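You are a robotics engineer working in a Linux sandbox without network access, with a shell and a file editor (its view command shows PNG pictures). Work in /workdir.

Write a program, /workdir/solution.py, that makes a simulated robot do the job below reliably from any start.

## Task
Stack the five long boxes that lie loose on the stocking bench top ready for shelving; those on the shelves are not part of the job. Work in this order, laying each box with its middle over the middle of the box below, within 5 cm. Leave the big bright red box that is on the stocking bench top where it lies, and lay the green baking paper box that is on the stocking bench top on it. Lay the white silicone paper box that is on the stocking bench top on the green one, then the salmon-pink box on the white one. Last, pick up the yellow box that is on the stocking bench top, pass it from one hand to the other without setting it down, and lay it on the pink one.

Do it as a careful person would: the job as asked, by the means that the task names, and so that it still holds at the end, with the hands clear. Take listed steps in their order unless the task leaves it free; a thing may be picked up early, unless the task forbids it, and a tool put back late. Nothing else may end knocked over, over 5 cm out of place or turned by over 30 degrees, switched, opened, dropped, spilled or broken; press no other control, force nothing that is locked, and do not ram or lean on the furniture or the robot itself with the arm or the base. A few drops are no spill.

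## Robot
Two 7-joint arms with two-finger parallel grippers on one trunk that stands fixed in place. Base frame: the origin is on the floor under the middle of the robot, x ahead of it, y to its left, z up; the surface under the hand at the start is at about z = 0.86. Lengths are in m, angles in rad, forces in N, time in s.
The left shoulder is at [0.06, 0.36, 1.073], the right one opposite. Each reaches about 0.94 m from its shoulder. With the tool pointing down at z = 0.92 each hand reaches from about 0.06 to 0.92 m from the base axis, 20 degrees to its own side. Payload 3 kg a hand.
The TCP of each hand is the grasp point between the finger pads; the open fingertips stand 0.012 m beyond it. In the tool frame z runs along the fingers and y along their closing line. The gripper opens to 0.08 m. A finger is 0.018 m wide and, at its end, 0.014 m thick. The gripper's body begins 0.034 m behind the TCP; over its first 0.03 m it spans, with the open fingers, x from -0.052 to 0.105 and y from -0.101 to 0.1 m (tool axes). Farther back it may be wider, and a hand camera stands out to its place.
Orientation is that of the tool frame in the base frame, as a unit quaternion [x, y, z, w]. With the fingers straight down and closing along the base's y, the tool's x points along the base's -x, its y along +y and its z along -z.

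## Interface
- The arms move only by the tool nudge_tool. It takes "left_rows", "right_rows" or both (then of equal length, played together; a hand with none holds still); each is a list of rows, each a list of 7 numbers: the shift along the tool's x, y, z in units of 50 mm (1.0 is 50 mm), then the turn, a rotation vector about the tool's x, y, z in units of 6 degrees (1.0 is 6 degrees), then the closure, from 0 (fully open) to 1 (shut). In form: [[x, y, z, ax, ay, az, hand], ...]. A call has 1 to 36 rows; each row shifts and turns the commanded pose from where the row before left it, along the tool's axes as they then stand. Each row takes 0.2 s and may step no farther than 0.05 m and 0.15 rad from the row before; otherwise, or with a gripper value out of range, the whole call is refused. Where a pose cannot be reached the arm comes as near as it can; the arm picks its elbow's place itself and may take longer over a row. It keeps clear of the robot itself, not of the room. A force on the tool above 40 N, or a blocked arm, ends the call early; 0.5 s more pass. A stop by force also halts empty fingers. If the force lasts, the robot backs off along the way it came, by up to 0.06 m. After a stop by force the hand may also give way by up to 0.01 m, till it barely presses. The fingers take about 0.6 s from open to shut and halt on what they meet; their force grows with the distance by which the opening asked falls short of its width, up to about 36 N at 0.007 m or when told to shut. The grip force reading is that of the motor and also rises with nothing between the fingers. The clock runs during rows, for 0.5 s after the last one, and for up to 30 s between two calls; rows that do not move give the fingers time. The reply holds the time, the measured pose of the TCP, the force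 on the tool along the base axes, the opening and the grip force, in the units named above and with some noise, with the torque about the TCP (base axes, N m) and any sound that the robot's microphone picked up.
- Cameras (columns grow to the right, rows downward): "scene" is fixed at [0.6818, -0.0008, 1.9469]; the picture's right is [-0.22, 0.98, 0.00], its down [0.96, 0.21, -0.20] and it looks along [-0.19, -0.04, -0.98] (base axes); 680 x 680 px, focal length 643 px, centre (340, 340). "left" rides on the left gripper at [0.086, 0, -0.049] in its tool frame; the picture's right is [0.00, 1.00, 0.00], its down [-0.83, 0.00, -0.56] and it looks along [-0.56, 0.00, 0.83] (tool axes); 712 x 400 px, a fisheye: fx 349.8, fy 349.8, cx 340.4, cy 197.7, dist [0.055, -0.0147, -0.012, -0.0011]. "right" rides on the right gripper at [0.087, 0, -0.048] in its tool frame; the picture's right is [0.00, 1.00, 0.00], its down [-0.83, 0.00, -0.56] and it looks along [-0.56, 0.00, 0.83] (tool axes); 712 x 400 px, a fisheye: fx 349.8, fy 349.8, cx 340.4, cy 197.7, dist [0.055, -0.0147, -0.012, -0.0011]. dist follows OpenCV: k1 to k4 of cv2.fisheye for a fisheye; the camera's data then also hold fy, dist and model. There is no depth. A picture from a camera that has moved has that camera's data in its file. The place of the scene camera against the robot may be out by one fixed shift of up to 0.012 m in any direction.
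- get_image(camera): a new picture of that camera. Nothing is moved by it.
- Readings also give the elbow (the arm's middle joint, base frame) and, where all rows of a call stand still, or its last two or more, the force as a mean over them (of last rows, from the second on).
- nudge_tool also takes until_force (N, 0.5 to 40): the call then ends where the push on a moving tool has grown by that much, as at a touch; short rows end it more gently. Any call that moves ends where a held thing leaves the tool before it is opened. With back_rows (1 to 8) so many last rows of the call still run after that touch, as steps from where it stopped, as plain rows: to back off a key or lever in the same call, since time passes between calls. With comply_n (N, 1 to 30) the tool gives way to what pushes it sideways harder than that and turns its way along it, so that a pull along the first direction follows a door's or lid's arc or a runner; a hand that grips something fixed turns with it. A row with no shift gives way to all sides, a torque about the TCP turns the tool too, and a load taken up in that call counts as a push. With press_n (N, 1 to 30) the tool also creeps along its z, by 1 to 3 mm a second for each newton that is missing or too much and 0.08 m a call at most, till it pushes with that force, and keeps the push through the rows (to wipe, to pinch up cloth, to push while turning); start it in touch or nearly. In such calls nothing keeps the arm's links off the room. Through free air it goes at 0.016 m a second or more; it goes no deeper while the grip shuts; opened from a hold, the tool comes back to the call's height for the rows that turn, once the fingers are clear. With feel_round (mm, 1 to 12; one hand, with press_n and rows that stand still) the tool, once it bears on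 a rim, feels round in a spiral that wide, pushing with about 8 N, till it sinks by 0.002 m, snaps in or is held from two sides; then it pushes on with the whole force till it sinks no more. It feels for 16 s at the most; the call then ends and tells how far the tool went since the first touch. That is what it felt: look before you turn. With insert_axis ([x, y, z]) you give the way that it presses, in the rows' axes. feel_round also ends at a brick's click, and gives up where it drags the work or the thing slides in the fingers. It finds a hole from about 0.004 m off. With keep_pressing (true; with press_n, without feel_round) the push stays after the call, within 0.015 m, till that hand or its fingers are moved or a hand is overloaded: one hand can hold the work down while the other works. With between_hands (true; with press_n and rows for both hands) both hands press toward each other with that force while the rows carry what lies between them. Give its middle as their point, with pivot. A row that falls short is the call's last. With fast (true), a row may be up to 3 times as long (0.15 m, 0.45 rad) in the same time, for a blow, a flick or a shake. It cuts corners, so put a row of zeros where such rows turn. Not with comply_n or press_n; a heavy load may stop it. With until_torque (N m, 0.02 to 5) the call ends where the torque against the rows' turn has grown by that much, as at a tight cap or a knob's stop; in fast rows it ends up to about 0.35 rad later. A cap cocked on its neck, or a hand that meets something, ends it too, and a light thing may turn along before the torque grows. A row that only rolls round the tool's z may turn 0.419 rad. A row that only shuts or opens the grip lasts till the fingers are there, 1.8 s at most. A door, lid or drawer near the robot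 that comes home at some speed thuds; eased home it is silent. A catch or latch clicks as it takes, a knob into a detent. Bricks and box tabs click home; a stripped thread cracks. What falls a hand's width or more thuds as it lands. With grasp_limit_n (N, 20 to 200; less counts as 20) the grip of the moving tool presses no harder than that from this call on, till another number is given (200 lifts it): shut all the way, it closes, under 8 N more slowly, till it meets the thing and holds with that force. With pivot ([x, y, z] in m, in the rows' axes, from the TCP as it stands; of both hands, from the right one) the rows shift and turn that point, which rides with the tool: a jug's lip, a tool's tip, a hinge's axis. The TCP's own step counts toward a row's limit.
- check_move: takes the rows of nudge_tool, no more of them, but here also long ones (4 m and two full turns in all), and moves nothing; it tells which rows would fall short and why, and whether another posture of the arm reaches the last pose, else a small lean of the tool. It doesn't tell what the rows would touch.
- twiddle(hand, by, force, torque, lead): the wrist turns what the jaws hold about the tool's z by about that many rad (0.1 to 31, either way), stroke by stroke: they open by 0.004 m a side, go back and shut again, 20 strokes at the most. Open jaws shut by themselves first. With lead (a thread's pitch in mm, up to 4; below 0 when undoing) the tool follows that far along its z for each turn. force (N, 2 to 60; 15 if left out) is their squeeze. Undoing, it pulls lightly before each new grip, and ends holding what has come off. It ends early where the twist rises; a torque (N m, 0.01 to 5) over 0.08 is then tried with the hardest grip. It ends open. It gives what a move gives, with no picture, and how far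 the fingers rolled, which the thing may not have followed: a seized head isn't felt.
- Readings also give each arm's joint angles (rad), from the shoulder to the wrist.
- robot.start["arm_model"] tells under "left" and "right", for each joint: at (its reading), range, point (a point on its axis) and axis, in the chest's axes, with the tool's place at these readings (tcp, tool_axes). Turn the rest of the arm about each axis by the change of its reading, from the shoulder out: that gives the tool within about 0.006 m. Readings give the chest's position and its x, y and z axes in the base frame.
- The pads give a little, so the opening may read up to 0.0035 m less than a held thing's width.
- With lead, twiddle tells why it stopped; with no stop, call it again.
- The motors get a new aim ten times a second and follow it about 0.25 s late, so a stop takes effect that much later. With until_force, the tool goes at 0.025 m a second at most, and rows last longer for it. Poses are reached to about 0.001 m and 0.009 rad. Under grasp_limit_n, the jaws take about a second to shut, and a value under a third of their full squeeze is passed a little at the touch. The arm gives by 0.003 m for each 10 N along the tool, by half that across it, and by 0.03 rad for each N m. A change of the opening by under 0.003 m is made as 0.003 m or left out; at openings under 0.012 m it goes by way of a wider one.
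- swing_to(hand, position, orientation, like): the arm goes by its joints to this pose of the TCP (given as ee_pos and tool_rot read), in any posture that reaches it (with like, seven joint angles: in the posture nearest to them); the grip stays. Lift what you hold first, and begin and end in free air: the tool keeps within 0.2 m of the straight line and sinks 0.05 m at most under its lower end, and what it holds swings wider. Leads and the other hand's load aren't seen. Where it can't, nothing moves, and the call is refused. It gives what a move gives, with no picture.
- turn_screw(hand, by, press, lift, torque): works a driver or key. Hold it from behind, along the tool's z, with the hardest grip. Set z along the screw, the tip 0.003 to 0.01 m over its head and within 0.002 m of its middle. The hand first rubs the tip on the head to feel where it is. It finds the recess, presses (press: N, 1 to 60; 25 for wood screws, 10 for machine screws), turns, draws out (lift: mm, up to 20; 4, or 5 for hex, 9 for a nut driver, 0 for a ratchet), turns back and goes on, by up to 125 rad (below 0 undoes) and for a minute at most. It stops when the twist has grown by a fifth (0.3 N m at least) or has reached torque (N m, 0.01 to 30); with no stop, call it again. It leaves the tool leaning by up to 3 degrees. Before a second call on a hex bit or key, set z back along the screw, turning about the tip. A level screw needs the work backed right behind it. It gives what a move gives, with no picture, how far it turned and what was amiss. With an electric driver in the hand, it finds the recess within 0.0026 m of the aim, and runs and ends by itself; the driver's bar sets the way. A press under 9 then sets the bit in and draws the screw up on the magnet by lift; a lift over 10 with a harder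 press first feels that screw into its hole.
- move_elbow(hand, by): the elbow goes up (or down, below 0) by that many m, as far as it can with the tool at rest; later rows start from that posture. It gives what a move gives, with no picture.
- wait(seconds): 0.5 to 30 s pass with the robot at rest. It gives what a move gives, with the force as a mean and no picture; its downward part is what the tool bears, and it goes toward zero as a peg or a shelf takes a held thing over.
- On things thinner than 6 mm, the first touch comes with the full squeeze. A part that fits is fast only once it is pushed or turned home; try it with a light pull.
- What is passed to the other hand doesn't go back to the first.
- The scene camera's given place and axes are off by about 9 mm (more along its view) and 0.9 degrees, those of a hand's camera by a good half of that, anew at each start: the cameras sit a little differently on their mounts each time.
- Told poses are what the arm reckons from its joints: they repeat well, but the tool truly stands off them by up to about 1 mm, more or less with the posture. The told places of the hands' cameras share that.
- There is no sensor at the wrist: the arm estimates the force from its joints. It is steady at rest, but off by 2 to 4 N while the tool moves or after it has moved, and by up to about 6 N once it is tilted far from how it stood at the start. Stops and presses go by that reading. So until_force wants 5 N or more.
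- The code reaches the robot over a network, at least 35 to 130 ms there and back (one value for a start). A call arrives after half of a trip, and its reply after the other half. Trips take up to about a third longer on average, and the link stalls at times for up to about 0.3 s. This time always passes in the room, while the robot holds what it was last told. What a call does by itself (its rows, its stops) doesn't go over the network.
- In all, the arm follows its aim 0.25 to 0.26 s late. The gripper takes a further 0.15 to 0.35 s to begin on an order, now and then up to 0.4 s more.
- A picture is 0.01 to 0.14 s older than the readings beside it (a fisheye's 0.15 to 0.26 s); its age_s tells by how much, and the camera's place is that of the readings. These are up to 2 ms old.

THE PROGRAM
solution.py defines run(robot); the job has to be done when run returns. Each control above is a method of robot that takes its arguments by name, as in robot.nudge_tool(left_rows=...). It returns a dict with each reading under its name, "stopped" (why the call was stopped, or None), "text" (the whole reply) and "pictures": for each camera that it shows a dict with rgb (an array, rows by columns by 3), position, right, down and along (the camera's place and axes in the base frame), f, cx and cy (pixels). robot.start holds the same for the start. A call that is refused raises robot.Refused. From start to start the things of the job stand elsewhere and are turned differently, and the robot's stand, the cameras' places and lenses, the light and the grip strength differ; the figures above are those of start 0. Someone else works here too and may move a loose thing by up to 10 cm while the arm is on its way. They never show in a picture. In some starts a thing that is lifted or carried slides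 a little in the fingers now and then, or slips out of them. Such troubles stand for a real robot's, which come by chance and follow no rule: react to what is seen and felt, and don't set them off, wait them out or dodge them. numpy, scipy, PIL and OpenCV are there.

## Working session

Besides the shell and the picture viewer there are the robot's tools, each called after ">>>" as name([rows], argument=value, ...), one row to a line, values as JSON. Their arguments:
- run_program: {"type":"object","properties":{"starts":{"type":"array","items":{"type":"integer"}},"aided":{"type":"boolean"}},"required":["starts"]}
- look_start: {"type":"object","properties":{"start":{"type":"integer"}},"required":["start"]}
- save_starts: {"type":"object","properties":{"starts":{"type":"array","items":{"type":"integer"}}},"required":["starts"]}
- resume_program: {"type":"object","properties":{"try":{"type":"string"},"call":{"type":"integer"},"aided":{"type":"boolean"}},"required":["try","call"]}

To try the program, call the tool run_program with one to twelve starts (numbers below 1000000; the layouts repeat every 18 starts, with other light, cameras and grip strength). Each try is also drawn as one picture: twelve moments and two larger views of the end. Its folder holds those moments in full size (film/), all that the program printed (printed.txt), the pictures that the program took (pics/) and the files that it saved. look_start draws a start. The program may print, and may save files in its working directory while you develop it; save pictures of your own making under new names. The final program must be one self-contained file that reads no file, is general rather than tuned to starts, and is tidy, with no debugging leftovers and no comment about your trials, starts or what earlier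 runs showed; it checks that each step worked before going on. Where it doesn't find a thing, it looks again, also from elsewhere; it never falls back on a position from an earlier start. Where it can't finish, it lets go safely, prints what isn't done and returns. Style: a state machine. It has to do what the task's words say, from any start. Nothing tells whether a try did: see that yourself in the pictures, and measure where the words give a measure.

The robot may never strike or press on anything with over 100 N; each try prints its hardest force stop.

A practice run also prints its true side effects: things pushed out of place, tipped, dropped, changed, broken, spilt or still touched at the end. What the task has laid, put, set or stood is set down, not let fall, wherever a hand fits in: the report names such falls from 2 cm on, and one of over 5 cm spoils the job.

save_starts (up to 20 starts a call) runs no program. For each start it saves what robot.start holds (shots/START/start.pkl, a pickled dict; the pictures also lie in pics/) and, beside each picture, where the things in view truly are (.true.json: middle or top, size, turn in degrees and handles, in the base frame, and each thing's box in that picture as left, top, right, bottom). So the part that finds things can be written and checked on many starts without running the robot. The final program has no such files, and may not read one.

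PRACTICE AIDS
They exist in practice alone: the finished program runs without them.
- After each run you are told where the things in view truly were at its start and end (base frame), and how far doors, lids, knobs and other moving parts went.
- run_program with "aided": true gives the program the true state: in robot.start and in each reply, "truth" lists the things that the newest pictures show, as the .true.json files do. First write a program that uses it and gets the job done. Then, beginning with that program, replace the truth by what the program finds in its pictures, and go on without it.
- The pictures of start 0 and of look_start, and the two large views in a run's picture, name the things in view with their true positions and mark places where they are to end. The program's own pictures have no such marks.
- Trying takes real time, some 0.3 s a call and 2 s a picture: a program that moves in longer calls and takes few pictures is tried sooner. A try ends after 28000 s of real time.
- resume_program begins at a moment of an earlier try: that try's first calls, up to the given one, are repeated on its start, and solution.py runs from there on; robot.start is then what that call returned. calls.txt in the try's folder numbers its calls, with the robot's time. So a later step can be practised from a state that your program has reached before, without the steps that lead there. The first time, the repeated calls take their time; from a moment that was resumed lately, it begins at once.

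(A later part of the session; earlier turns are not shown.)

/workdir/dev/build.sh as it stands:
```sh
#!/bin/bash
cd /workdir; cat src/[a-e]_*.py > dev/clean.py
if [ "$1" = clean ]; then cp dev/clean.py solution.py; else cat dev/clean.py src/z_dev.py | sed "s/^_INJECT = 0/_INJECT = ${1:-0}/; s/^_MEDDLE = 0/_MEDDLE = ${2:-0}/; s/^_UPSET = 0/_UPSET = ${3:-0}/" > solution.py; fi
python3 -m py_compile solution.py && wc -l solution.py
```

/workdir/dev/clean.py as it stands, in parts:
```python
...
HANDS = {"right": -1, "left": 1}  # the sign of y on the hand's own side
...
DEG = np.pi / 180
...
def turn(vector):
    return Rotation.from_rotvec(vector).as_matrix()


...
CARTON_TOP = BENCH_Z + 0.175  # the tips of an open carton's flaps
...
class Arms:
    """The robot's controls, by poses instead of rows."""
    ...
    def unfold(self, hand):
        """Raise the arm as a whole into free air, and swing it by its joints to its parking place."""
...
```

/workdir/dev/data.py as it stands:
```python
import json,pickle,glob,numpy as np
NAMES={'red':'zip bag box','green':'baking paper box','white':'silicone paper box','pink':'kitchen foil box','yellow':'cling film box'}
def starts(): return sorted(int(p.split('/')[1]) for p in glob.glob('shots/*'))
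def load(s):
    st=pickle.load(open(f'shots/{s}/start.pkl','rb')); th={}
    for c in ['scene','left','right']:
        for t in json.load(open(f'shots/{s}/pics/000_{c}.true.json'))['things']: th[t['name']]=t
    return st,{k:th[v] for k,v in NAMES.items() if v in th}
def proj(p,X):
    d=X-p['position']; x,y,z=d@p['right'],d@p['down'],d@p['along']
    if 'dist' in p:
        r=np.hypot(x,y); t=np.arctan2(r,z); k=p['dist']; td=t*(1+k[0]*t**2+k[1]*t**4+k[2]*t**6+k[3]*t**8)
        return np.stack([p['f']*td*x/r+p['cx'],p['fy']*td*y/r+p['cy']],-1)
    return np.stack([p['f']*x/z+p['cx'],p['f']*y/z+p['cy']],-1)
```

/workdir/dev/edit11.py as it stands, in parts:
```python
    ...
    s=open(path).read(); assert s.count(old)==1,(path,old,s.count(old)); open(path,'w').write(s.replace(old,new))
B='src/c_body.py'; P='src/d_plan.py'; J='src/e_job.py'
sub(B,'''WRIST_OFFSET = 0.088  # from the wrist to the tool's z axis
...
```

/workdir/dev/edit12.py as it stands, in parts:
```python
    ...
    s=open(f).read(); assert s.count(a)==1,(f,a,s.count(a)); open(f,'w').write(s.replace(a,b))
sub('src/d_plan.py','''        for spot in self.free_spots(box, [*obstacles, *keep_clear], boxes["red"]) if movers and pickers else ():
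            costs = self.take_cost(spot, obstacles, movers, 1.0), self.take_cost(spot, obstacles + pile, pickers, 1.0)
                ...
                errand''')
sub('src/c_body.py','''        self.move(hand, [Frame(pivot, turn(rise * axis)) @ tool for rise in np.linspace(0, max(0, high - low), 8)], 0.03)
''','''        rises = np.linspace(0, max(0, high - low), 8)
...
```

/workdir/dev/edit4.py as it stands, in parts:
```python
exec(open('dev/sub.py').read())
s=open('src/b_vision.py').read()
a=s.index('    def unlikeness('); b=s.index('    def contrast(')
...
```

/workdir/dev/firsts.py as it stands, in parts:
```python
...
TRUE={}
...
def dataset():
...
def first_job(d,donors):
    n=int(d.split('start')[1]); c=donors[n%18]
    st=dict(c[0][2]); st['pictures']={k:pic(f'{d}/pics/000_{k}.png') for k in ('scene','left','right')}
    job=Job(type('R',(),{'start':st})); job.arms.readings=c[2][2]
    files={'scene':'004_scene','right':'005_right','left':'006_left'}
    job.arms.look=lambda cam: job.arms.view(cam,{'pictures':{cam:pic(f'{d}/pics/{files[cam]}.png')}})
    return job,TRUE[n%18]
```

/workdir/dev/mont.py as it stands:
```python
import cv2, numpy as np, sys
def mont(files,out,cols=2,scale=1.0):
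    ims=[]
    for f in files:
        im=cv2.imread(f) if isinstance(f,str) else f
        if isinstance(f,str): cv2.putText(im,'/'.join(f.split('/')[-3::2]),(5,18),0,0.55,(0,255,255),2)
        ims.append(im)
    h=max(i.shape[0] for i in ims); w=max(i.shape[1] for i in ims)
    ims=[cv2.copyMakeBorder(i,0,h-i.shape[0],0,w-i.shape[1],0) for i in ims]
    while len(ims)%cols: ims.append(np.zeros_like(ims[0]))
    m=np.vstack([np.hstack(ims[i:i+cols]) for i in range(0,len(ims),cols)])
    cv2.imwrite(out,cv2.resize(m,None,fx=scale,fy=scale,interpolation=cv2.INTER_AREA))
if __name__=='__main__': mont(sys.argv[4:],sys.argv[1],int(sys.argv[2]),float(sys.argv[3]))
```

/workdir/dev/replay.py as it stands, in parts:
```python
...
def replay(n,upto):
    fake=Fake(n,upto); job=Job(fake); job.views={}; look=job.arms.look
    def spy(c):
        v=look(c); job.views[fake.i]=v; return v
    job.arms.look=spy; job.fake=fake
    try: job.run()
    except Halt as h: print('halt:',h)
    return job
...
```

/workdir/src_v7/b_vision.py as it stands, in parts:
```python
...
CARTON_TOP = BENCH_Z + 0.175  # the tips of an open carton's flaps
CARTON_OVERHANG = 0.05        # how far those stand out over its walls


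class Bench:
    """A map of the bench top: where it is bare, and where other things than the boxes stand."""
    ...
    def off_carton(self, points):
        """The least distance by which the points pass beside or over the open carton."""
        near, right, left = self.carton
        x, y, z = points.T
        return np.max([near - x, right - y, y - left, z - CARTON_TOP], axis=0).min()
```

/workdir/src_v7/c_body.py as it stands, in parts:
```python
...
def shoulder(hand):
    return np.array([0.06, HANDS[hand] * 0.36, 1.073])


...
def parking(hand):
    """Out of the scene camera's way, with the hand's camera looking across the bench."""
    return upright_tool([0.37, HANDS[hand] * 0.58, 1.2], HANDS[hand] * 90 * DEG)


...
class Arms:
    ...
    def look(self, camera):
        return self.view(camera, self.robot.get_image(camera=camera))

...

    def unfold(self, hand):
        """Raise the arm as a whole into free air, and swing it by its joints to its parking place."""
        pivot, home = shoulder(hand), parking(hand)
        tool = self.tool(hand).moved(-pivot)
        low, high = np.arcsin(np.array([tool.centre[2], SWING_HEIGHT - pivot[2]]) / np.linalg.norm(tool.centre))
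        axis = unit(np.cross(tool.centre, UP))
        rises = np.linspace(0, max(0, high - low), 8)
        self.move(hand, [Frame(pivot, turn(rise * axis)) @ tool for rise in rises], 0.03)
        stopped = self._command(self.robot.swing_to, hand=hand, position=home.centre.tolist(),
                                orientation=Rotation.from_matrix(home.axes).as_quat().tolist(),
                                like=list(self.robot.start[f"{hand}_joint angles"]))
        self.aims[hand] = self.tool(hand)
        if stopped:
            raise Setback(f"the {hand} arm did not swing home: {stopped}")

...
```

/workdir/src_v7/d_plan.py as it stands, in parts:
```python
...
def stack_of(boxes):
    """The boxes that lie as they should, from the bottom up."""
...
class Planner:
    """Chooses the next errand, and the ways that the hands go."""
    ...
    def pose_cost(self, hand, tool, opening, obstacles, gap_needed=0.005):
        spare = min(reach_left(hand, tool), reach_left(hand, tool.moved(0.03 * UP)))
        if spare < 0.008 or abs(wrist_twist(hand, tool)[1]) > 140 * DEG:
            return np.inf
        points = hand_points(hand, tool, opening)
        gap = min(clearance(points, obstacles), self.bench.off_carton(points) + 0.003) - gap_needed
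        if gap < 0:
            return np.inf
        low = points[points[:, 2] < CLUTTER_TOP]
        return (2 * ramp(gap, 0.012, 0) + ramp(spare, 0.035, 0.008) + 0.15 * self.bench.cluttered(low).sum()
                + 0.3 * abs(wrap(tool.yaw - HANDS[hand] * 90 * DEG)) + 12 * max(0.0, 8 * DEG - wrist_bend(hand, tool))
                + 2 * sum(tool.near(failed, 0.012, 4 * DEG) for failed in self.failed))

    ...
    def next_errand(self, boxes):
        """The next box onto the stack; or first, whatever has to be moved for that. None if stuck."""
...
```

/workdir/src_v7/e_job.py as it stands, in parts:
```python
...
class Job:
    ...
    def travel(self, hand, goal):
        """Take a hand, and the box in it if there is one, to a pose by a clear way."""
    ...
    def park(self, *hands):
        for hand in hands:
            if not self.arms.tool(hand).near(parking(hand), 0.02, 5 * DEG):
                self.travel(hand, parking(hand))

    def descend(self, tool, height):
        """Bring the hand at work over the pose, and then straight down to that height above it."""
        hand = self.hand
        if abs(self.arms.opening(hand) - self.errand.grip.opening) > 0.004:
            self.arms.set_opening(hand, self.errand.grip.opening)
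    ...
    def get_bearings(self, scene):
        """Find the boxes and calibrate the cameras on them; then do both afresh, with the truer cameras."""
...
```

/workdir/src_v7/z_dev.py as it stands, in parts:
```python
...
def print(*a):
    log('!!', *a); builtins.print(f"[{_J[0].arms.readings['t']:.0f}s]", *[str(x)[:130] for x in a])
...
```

```bash
cd /workdir && cat > dev/t_swing.py <<'E'
import sys; sys.path.insert(0,'/workdir/dev')
from replay import *
c=pickle.load(open('/workdir/runs/089_start421/calls.pkl','rb')); st=c[0][2]
def fk(hand,q):
    m=st['arm_model'][hand]; axes,origin=np.array(st['chest axes']).T,np.array(st['chest position']); el=None
    for i,(a,rest,p,ax) in enumerate(zip(q,m['at'],m['point'],m['axis'])):
        pt=origin+axes@p; axes=axes@turn((a-rest)*np.array(ax)); origin=pt-axes@p
        if i==3: el=pt
    return origin+axes@m['tcp'], axes@np.array(m['tool_axes']).T, el
print(st['arm_model']['left']['range'])
for a in ([1.75,0.71,-2.58,2.28,0.36,1.5,-2.55],[-1.75,-0.9,0.76,2.25,0.57,1.62,-2.76],[-0.76,-0.56,0.1,2.29,0.06,1.42,-2.25],[-2.24,1.23,2.31,2.2,-0.82,1.89,-1.36]):
    b=np.array([0.26,-0.75,-0.63,2.26,-0.41,1.53,-1.78]); print(a)
    for t in np.linspace(0,1,7):
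        p,R,el=fk('left',np.array(a)*(1-t)+b*t); print('  ',np.round(p,2),np.round(R[:,2],2),np.round(el,2))
E
python3 dev/t_swing.py
cat > dev/probe_elbow.py <<'E'


def run(robot):
    for c in ('scene', *HANDS): robot.start.setdefault('pictures', {})
    arms = Arms(robot); hand='left'
    cmd=arms._command
    def spy(c,**k):
        s=cmd(c,**k); r=arms.readings
        print(r['t'], r['left_ee_pos'], r['left_joint angles'], r['left_elbow'], s); return s
    arms._command=spy
    print(robot.start['left_joint angles'])
    robot.start['left_joint angles']=[0.473, 0.241, 0.079, 1.688, -0.019, 1.213, 0.559]
    try: arms.unfold(hand); print(arms.readings['text'][:400])
    except Setback as e: print(e)
E
cat dev/clean.py dev/probe_elbow.py > solution.py; grep -n "" runs/089_start421/calls.txt | sed -n 262,272p
```

```text
[[-2.86234, 2.86234], [-1.72788, 1.72788], [-2.86234, 2.86234], [0.10472, 3.03687], [-2.86234, 2.86234], [-0.57596, 3.12414], [-3.64774, 2.07694]]
[1.75, 0.71, -2.58, 2.28, 0.36, 1.5, -2.55]
   [0.37 0.58 1.2 ] [ 0.   -0.01 -1.  ] [0.08 0.2  1.36]
   [0.37 0.6  1.09] [-0.29 -0.15 -0.94] [0.13 0.27 1.38]
   [0.36 0.59 1.01] [-0.46 -0.28 -0.84] [0.15 0.34 1.39]
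   [0.37 0.57 0.99] [-0.5  -0.33 -0.8 ] [0.12 0.41 1.39]
   [0.39 0.56 1.01] [-0.43 -0.31 -0.85] [0.07 0.46 1.38]
   [0.39 0.57 1.09] [-0.25 -0.21 -0.94] [-0.    0.47  1.37]
   [0.37 0.58 1.2 ] [ 0. -0. -1.] [-0.09  0.45  1.35]
[-1.75, -0.9, 0.76, 2.25, 0.57, 1.62, -2.76]
   [0.37 0.58 1.2 ] [-0.  0. -1.] [0.15 0.16 1.32]
   [0.35 0.55 1.25] [ 0.05  0.06 -1.  ] [0.07 0.16 1.33]
   [0.33 0.53 1.28] [ 0.1   0.08 -0.99] [-0.01  0.19  1.34]
   [0.31 0.54 1.29] [ 0.12  0.06 -0.99] [-0.07  0.24  1.35]
   [0.31 0.56 1.28] [ 0.12  0.03 -0.99] [-0.1   0.3   1.35]
   [0.33 0.57 1.25] [ 0.08 -0.   -1.  ] [-0.11  0.38  1.35]
   [0.37 0.58 1.2 ] [ 0. -0. -1.] [-0.09  0.45  1.35]
[-0.76, -0.56, 0.1, 2.29, 0.06, 1.42, -2.25]
   [0.37 0.58 1.2 ] [-0.   -0.01 -1.  ] [-0.01  0.29  1.38]
   [0.36 0.58 1.21] [ 0.    0.01 -1.  ] [-0.03  0.3   1.38]
   [0.36 0.57 1.22] [ 0.01  0.02 -1.  ] [-0.05  0.32  1.38]
   [0.36 0.57 1.22] [ 0.02  0.03 -1.  ] [-0.07  0.35  1.37]
   [0.36 0.58 1.22] [ 0.02  0.02 -1.  ] [-0.08  0.38  1.37]
   [0.36 0.58 1.22] [ 0.02  0.01 -1.  ] [-0.09  0.41  1.36]
   [0.37 0.58 1.2 ] [ 0. -0. -1.] [-0.09  0.45  1.35]
[-2.24, 1.23, 2.31, 2.2, -0.82, 1.89, -1.36]
   [0.37 0.58 1.2 ] [ 0.   -0.01 -1.  ] [-0.07  0.62  1.23]
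   [0.43 0.5  1.03] [-0.47  0.05 -0.88] [0.08 0.61 1.29]
   [0.41 0.48 0.94] [-0.72  0.24 -0.65] [0.17 0.53 1.33]
   [0.4  0.53 0.96] [-0.76  0.36 -0.54] [0.18 0.43 1.37]
   [0.41 0.55 1.06] [-0.64  0.41 -0.65] [0.12 0.36 1.39]
   [0.39 0.56 1.17] [-0.35  0.32 -0.88] [0.   0.36 1.39]
   [0.37 0.58 1.2 ] [ 0. -0. -1.] [-0.09  0.45  1.35]
262:262 474.8 s nudge_tool
263:263 474.9 s get_image
264:264 481.1 s nudge_tool
265:265 481.2 s get_image
266:266 486.5 s nudge_tool
267:267 491.2 s nudge_tool
268:268 491.3 s get_image
269:269 493.6 s nudge_tool
270:270 493.8 s get_image
271:271 497.3 s nudge_tool
272:272 499.9 s nudge_tool
```

>>> resume_program(try="089_start421", call=266, aided=true)

```text
start 421: the program ran to its end; ended at 493 s after 2 calls; force stops 0; side effects: foil spare was dropped, not set down; box white was dropped, not set down; picture: runs/090_start421/film.png
truly, at the start (base frame, m): baking paper box middle [0.397, -0.354, 0.889], turned -89.0 degrees; zip bag box middle [0.543, -0.29, 0.891], turned -90.0 degrees; silicone paper box middle [0.645, -0.387, 0.885], turned 101.0 degrees; kitchen foil box middle [0.655, 0.08, 0.888], turned -90.0 degrees; cling film box middle [0.444, 0.012, 0.885], turned -178.0 degrees; front carton flap middle [0.794, 0.055, 1.007], turned to 128.0 degrees (shut 0.0, open 150.0); handle bag roll middle [0.879, 0.057, 0.935], turned -90.0 degrees; handle bag roll middle [0.852, 0.057, 0.89], turned -90.0 degrees; delivery note middle [0.61, 0.27, 0.86], turned -94.0 degrees; rubber stamp middle [0.73, 0.265, 0.899], turned -82.0 degrees; right carton flap middle [0.905, -0.119, 1.01], turned to 112.0 degrees (shut 0.0, open 150.0); open carton middle [0.905, 0.055, 0.916], turned -90.0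 degrees; handle bag roll middle [0.905, 0.055, 0.89], turned -90.0 degrees; handle bag roll middle [0.931, 0.055, 0.935], turned -90.0 degrees; left carton flap middle [0.905, 0.226, 1.011], turned to 108.0 degrees (shut 0.0, open 150.0); back carton flap middle [1.0, 0.055, 1.016], turned to 102.0 degrees (shut 0.0, open 150.0)
truly, at the end (base frame, m): baking paper box middle [0.524, -0.26, 0.951], turned -83.0 degrees; zip bag box middle [0.525, -0.26, 0.891], turned -82.0 degrees; silicone paper box middle [0.522, -0.25, 1.005], turned 97.0 degrees; kitchen foil box middle [0.582, 0.126, 0.887], turned -32.0 degrees; cling film box middle [0.444, 0.012, 0.885], turned -178.0 degrees; sponge middle [0.42, 0.55, 0.876]; ink pad middle [0.42, 0.4, 0.868], turned -90.0 degrees; kitchen scale middle [0.655, 0.605, 0.869], turned 0.0 degrees
truly, parts that move: front carton flap turns from 0 (shut) to 150 (open) degrees: 128 at the start, 128 to 128.1 on the way, 128.1 at the end; right carton flap turns from 0 (shut) to 150 (open) degrees: 112 at the start, 112 to 112 on the way, 112 at the end; left carton flap turns from 0 (shut) to 150 (open) degrees: 108 at the start, 108 to 108 on the way, 108 at the end; back carton flap turns from 0 (shut) to 150 (open) degrees: 102 at the start, 102 to 102 on the way, 102 at the end; clear key slides from 0 (shut) to 4 (open) mm: -0 at the start, -0 to -0 on the way, -0 at the end; top bench drawer slides from 0 (shut) to 400 (open) mm: 0 at the start, 0 to 0 on the way, 0 at the end; print key slides from 0 (shut) to 4 (open) mm: -0 at the start, -0 to -0 on the way, -0 at the end; station power switch turns from -12 (shut) to 12 (open) degrees: 12 at the start, 12 to 12 on the way, 12 at the end
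[1.785, 0.693, -2.602, 2.272, 0.337, 1.492, -2.525]
488.4 [0.3455, 0.5612, 1.2698] [1.758, 0.883, -2.69, 2.26, 0.419, 1.536, -2.609] [0.0589, 0.1591, 1.331] None
493.1 [0.3698, 0.5801, 1.2005] [0.674, -1.023, -0.805, 2.231, -0.67, 1.719, -1.511] [-0.0909, 0.556, 1.286] None
t: 493.1
left_ee_pos: [0.3698, 0.5801, 1.2005]
left_tool_rot: [0.707, 0.707, 0.001, 0.001]
left_contact_force: [0.3, 0.9, 0.4]
left_ft_torque: [0.02, 0.05, -0.14]
left_gripper_width: 0.0798
left_grasp_force: 0.2
left_joint angles: [0.674, -1.023, -0.805, 2.231, -0.67, 1.719, -1.511]
left_elbow: [-0.0909, 0.556, 1.286]
right_ee_pos: [0.3695, -0.5804, 1.1988]
right_tool_rot: [0.708, -0.706, 0.001, -
```

```bash
cd /workdir && dev/build.sh clean && cat > dev/t_pass.py <<'E'
import pickle,glob,numpy as np
out=[]
for f in sorted(glob.glob('/workdir/runs/*/calls.pkl')):
    try: c=pickle.load(open(f,'rb'))
    except Exception: continue
    parked={}; done=False
    for i,(k,kw,r) in enumerate(c):
        if k=='get_image' or 'left_ee_pos' not in r: continue
        for h,s in (('left',1),('right',-1)):
            if np.linalg.norm(np.array(r[h+'_ee_pos'])-[0.37,s*0.58,1.2])<0.01: parked[h]=round(r[h+'_elbow'][1]*s,2)
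        d=np.linalg.norm(np.subtract(r['left_ee_pos'],r['right_ee_pos']))
        if d<0.1 and not done:
            done=True; out.append((r['left_elbow'][1]-r['right_elbow'][1],f.split('/')[3],i,dict(parked),round(r['left_elbow'][1],2),round(r['right_elbow'][1],2),round(r['left_ee_pos'][1],2),'other arm' in r.get('text','')))
        if d>0.3: done=False
out.sort(key=lambda o:o[0]); print(len(out))
for o in out[:25]: print(round(o[0],2),*o[1:])
print(np.percentile([o[0] for o in out],[10,25,50,75]))
E
python3 dev/t_pass.py
```

```text
1953 solution.py
149
0.4 089_start720005 184 {'right': 0.36, 'left': 0.21} 0.07 -0.34 0.2 False
0.5 034_start301 98 {'right': 0.4, 'left': 0.43} 0.36 -0.14 0.37 False
0.51 032_start262 85 {'right': 0.47, 'left': 0.42} 0.37 -0.13 0.37 False
0.51 028_start67 84 {'right': 0.39, 'left': 0.42} 0.36 -0.15 0.37 False
0.51 046_start301 283 {'right': 0.39, 'left': 0.21} 0.32 -0.19 0.33 False
0.52 029_start86 117 {'right': 0.36, 'left': 0.47} 0.27 -0.24 0.21 False
0.52 047_start317 159 {'right': 0.4, 'left': 0.38} 0.39 -0.13 0.41 False
0.52 037_start316 103 {'right': 0.41, 'left': 0.47} 0.35 -0.17 0.36 False
0.53 027_start31 84 {'right': 0.42, 'left': 0.41} 0.37 -0.17 0.33 False
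0.53 089_start313 222 {'right': 0.52, 'left': 0.51} 0.19 -0.35 0.09 False
0.54 014_start10 101 {'right': 0.39, 'left': 0.46} 0.38 -0.16 0.36 False
0.54 089_start1429 171 {'right': 0.18, 'left': 0.24} 0.2 -0.34 0.17 False
0.54 089_start421 363 {'right': 0.48, 'left': 0.21} 0.29 -0.25 0.2 True
0.54 037_start319 84 {'right': 0.41, 'left': 0.44} 0.37 -0.17 0.33 False
0.54 031_start211 98 {'right': 0.43, 'left': 0.4} 0.36 -0.18 0.32 False
0.54 027_start29 113 {'right': 0.39, 'left': 0.43} 0.4 -0.14 0.4 False
0.54 033_start272 164 {'right': 0.39, 'left': 0.47} 0.35 -0.19 0.29 False
0.55 029_start73 150 {'right': 0.35, 'left': 0.52} 0.23 -0.32 0.13 False
0.55 045_start410 141 {'right': 0.37, 'left': 0.51} 0.26 -0.29 0.17 False
0.55 089_start421 302 {'right': 0.51, 'left': 0.21} 0.3 -0.25 0.21 True
0.55 028_start45 278 {'right': 0.34, 'left': 0.51} 0.29 -0.25 0.2 False
0.55 031_start229 129 {'right': 0.39, 'left': 0.44} 0.37 -0.18 0.33 False
0.55 033_start281 152 {'right': 0.47, 'left': 0.36} 0.37 -0.18 0.33 False
0.55 029_start83 85 {'right': 0.4, 'left': 0.46} 0.41 -0.14 0.4 False
0.56 065_start2000 169 {'right': 0.21, 'left': 0.44} 0.37 -0.19 0.29 False
[0.543  0.5769 0.614  0.6571]
```

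```bash
cd /workdir && python3 - <<'E'
import re
def sub(f,a,b):
    s=open(f).read(); assert s.count(a)==1,(f,a,s.count(a)); open(f,'w').write(s.replace(a,b))
sub('src/d_plan.py','self.bench.off_carton(points) + 0.003) - gap_needed','self.bench.off_carton(points) - CARTON_DOUBT) - gap_needed')
sub('src/b_vision.py','''CARTON_OVERHANG = 0.05        # how far those stand out over its walls
''','''CARTON_OVERHANG = 0.05        # how far those stand out over its walls
CARTON_DOUBT = 0.004          # how much farther they may reach than the picture shows
''')
sub('src/c_body.py','''    def unfold(self, hand):''','''    def elbow_is_in(self, hand):
        """Whether the elbow has wandered inward, where it would meet the other arm at a pass."""
        return HANDS[hand] * (self.readings[f"{hand}_elbow"][1] - shoulder(hand)[1]) < -0.11

    def unfold(self, hand):''')
sub('src/e_job.py','''                self.travel(hand, parking(hand))

''','''                self.travel(hand, parking(hand))
            if self.arms.elbow_is_in(hand) and not self.held and not self.planner.taker:
                with suppress(Setback):
                    self.arms.unfold(hand)

''')
E
dev/build.sh clean; nproc
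cat > dev/t_margin.py <<'E'
import os; os.environ['OMP_NUM_THREADS']='1'; os.environ['OPENBLAS_NUM_THREADS']='1'
import sys; sys.path.insert(0,'/workdir/dev')
import firsts, replay
from firsts import *
from multiprocessing import Pool
cv2.setNumThreads(1)
dirs,donors=dataset()
def seq(bench,boxes):
    pl=Planner(); pl.bench=bench; boxes=dict(boxes); out=[]; cs=[]
    for i in range(9):
        if len(stack_of(boxes))==5: break
        e=pl.next_errand(boxes)
        if not e: out.append('STUCK'); break
        g=e.grip; cs.append(round(e.cost,1))
        if isinstance(g,Press): out.append(f"{e.name[0]}{e.hand[0].upper()}pull"); boxes[e.name]=e.goal; continue
        out.append(f"{e.name[0]}{e.hand[0].upper()}"+('' if e.stacking else f">({e.goal.centre[0]:.2f},{e.goal.centre[1]:.2f},{e.goal.yaw/DEG:.0f})")+(f"@({e.meeting.centre[0]:.2f},{e.meeting.centre[1]:.2f})" if e.meeting else '')+f"[{g.way},{g.offset},{g.depth},{g.opening:.3f},{g.tilt/DEG:.0f},{g.lean/DEG:.0f}]")
        boxes[e.name]=e.goal
    return out,cs
def one(n):
    job,true=first_job(dirs[n],donors); scene=job.arms.look('scene'); job.get_bearings(scene)
    bench=Bench(scene,job.boxes.values()); res=[]
    for d in (-0.003,0.004):
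        replay.CARTON_DOUBT=d; res.append(seq(bench,job.boxes))
    return n,round(bench.carton[0]-job.boxes['pink'].centre[0],3),res
if __name__=='__main__':
    ns=[n for n in sorted(dirs) if n%18 in donors][-90:]
    with Pool(min(8,os.cpu_count())) as p:
        same=0
        for n,g,(a,b) in p.imap(one,ns):
            if a[0]==b[0]: same+=1
            else: print(n,n%18,g,[(x,y) for x,y in zip(a[0],b[0]) if x!=y],len(a[0]),len(b[0]),a[1],b[1],flush=True)
        print('same',same,'of',len(ns))
E
timeout 570 python3 dev/t_margin.py
```

```text
1961 solution.py
2
```

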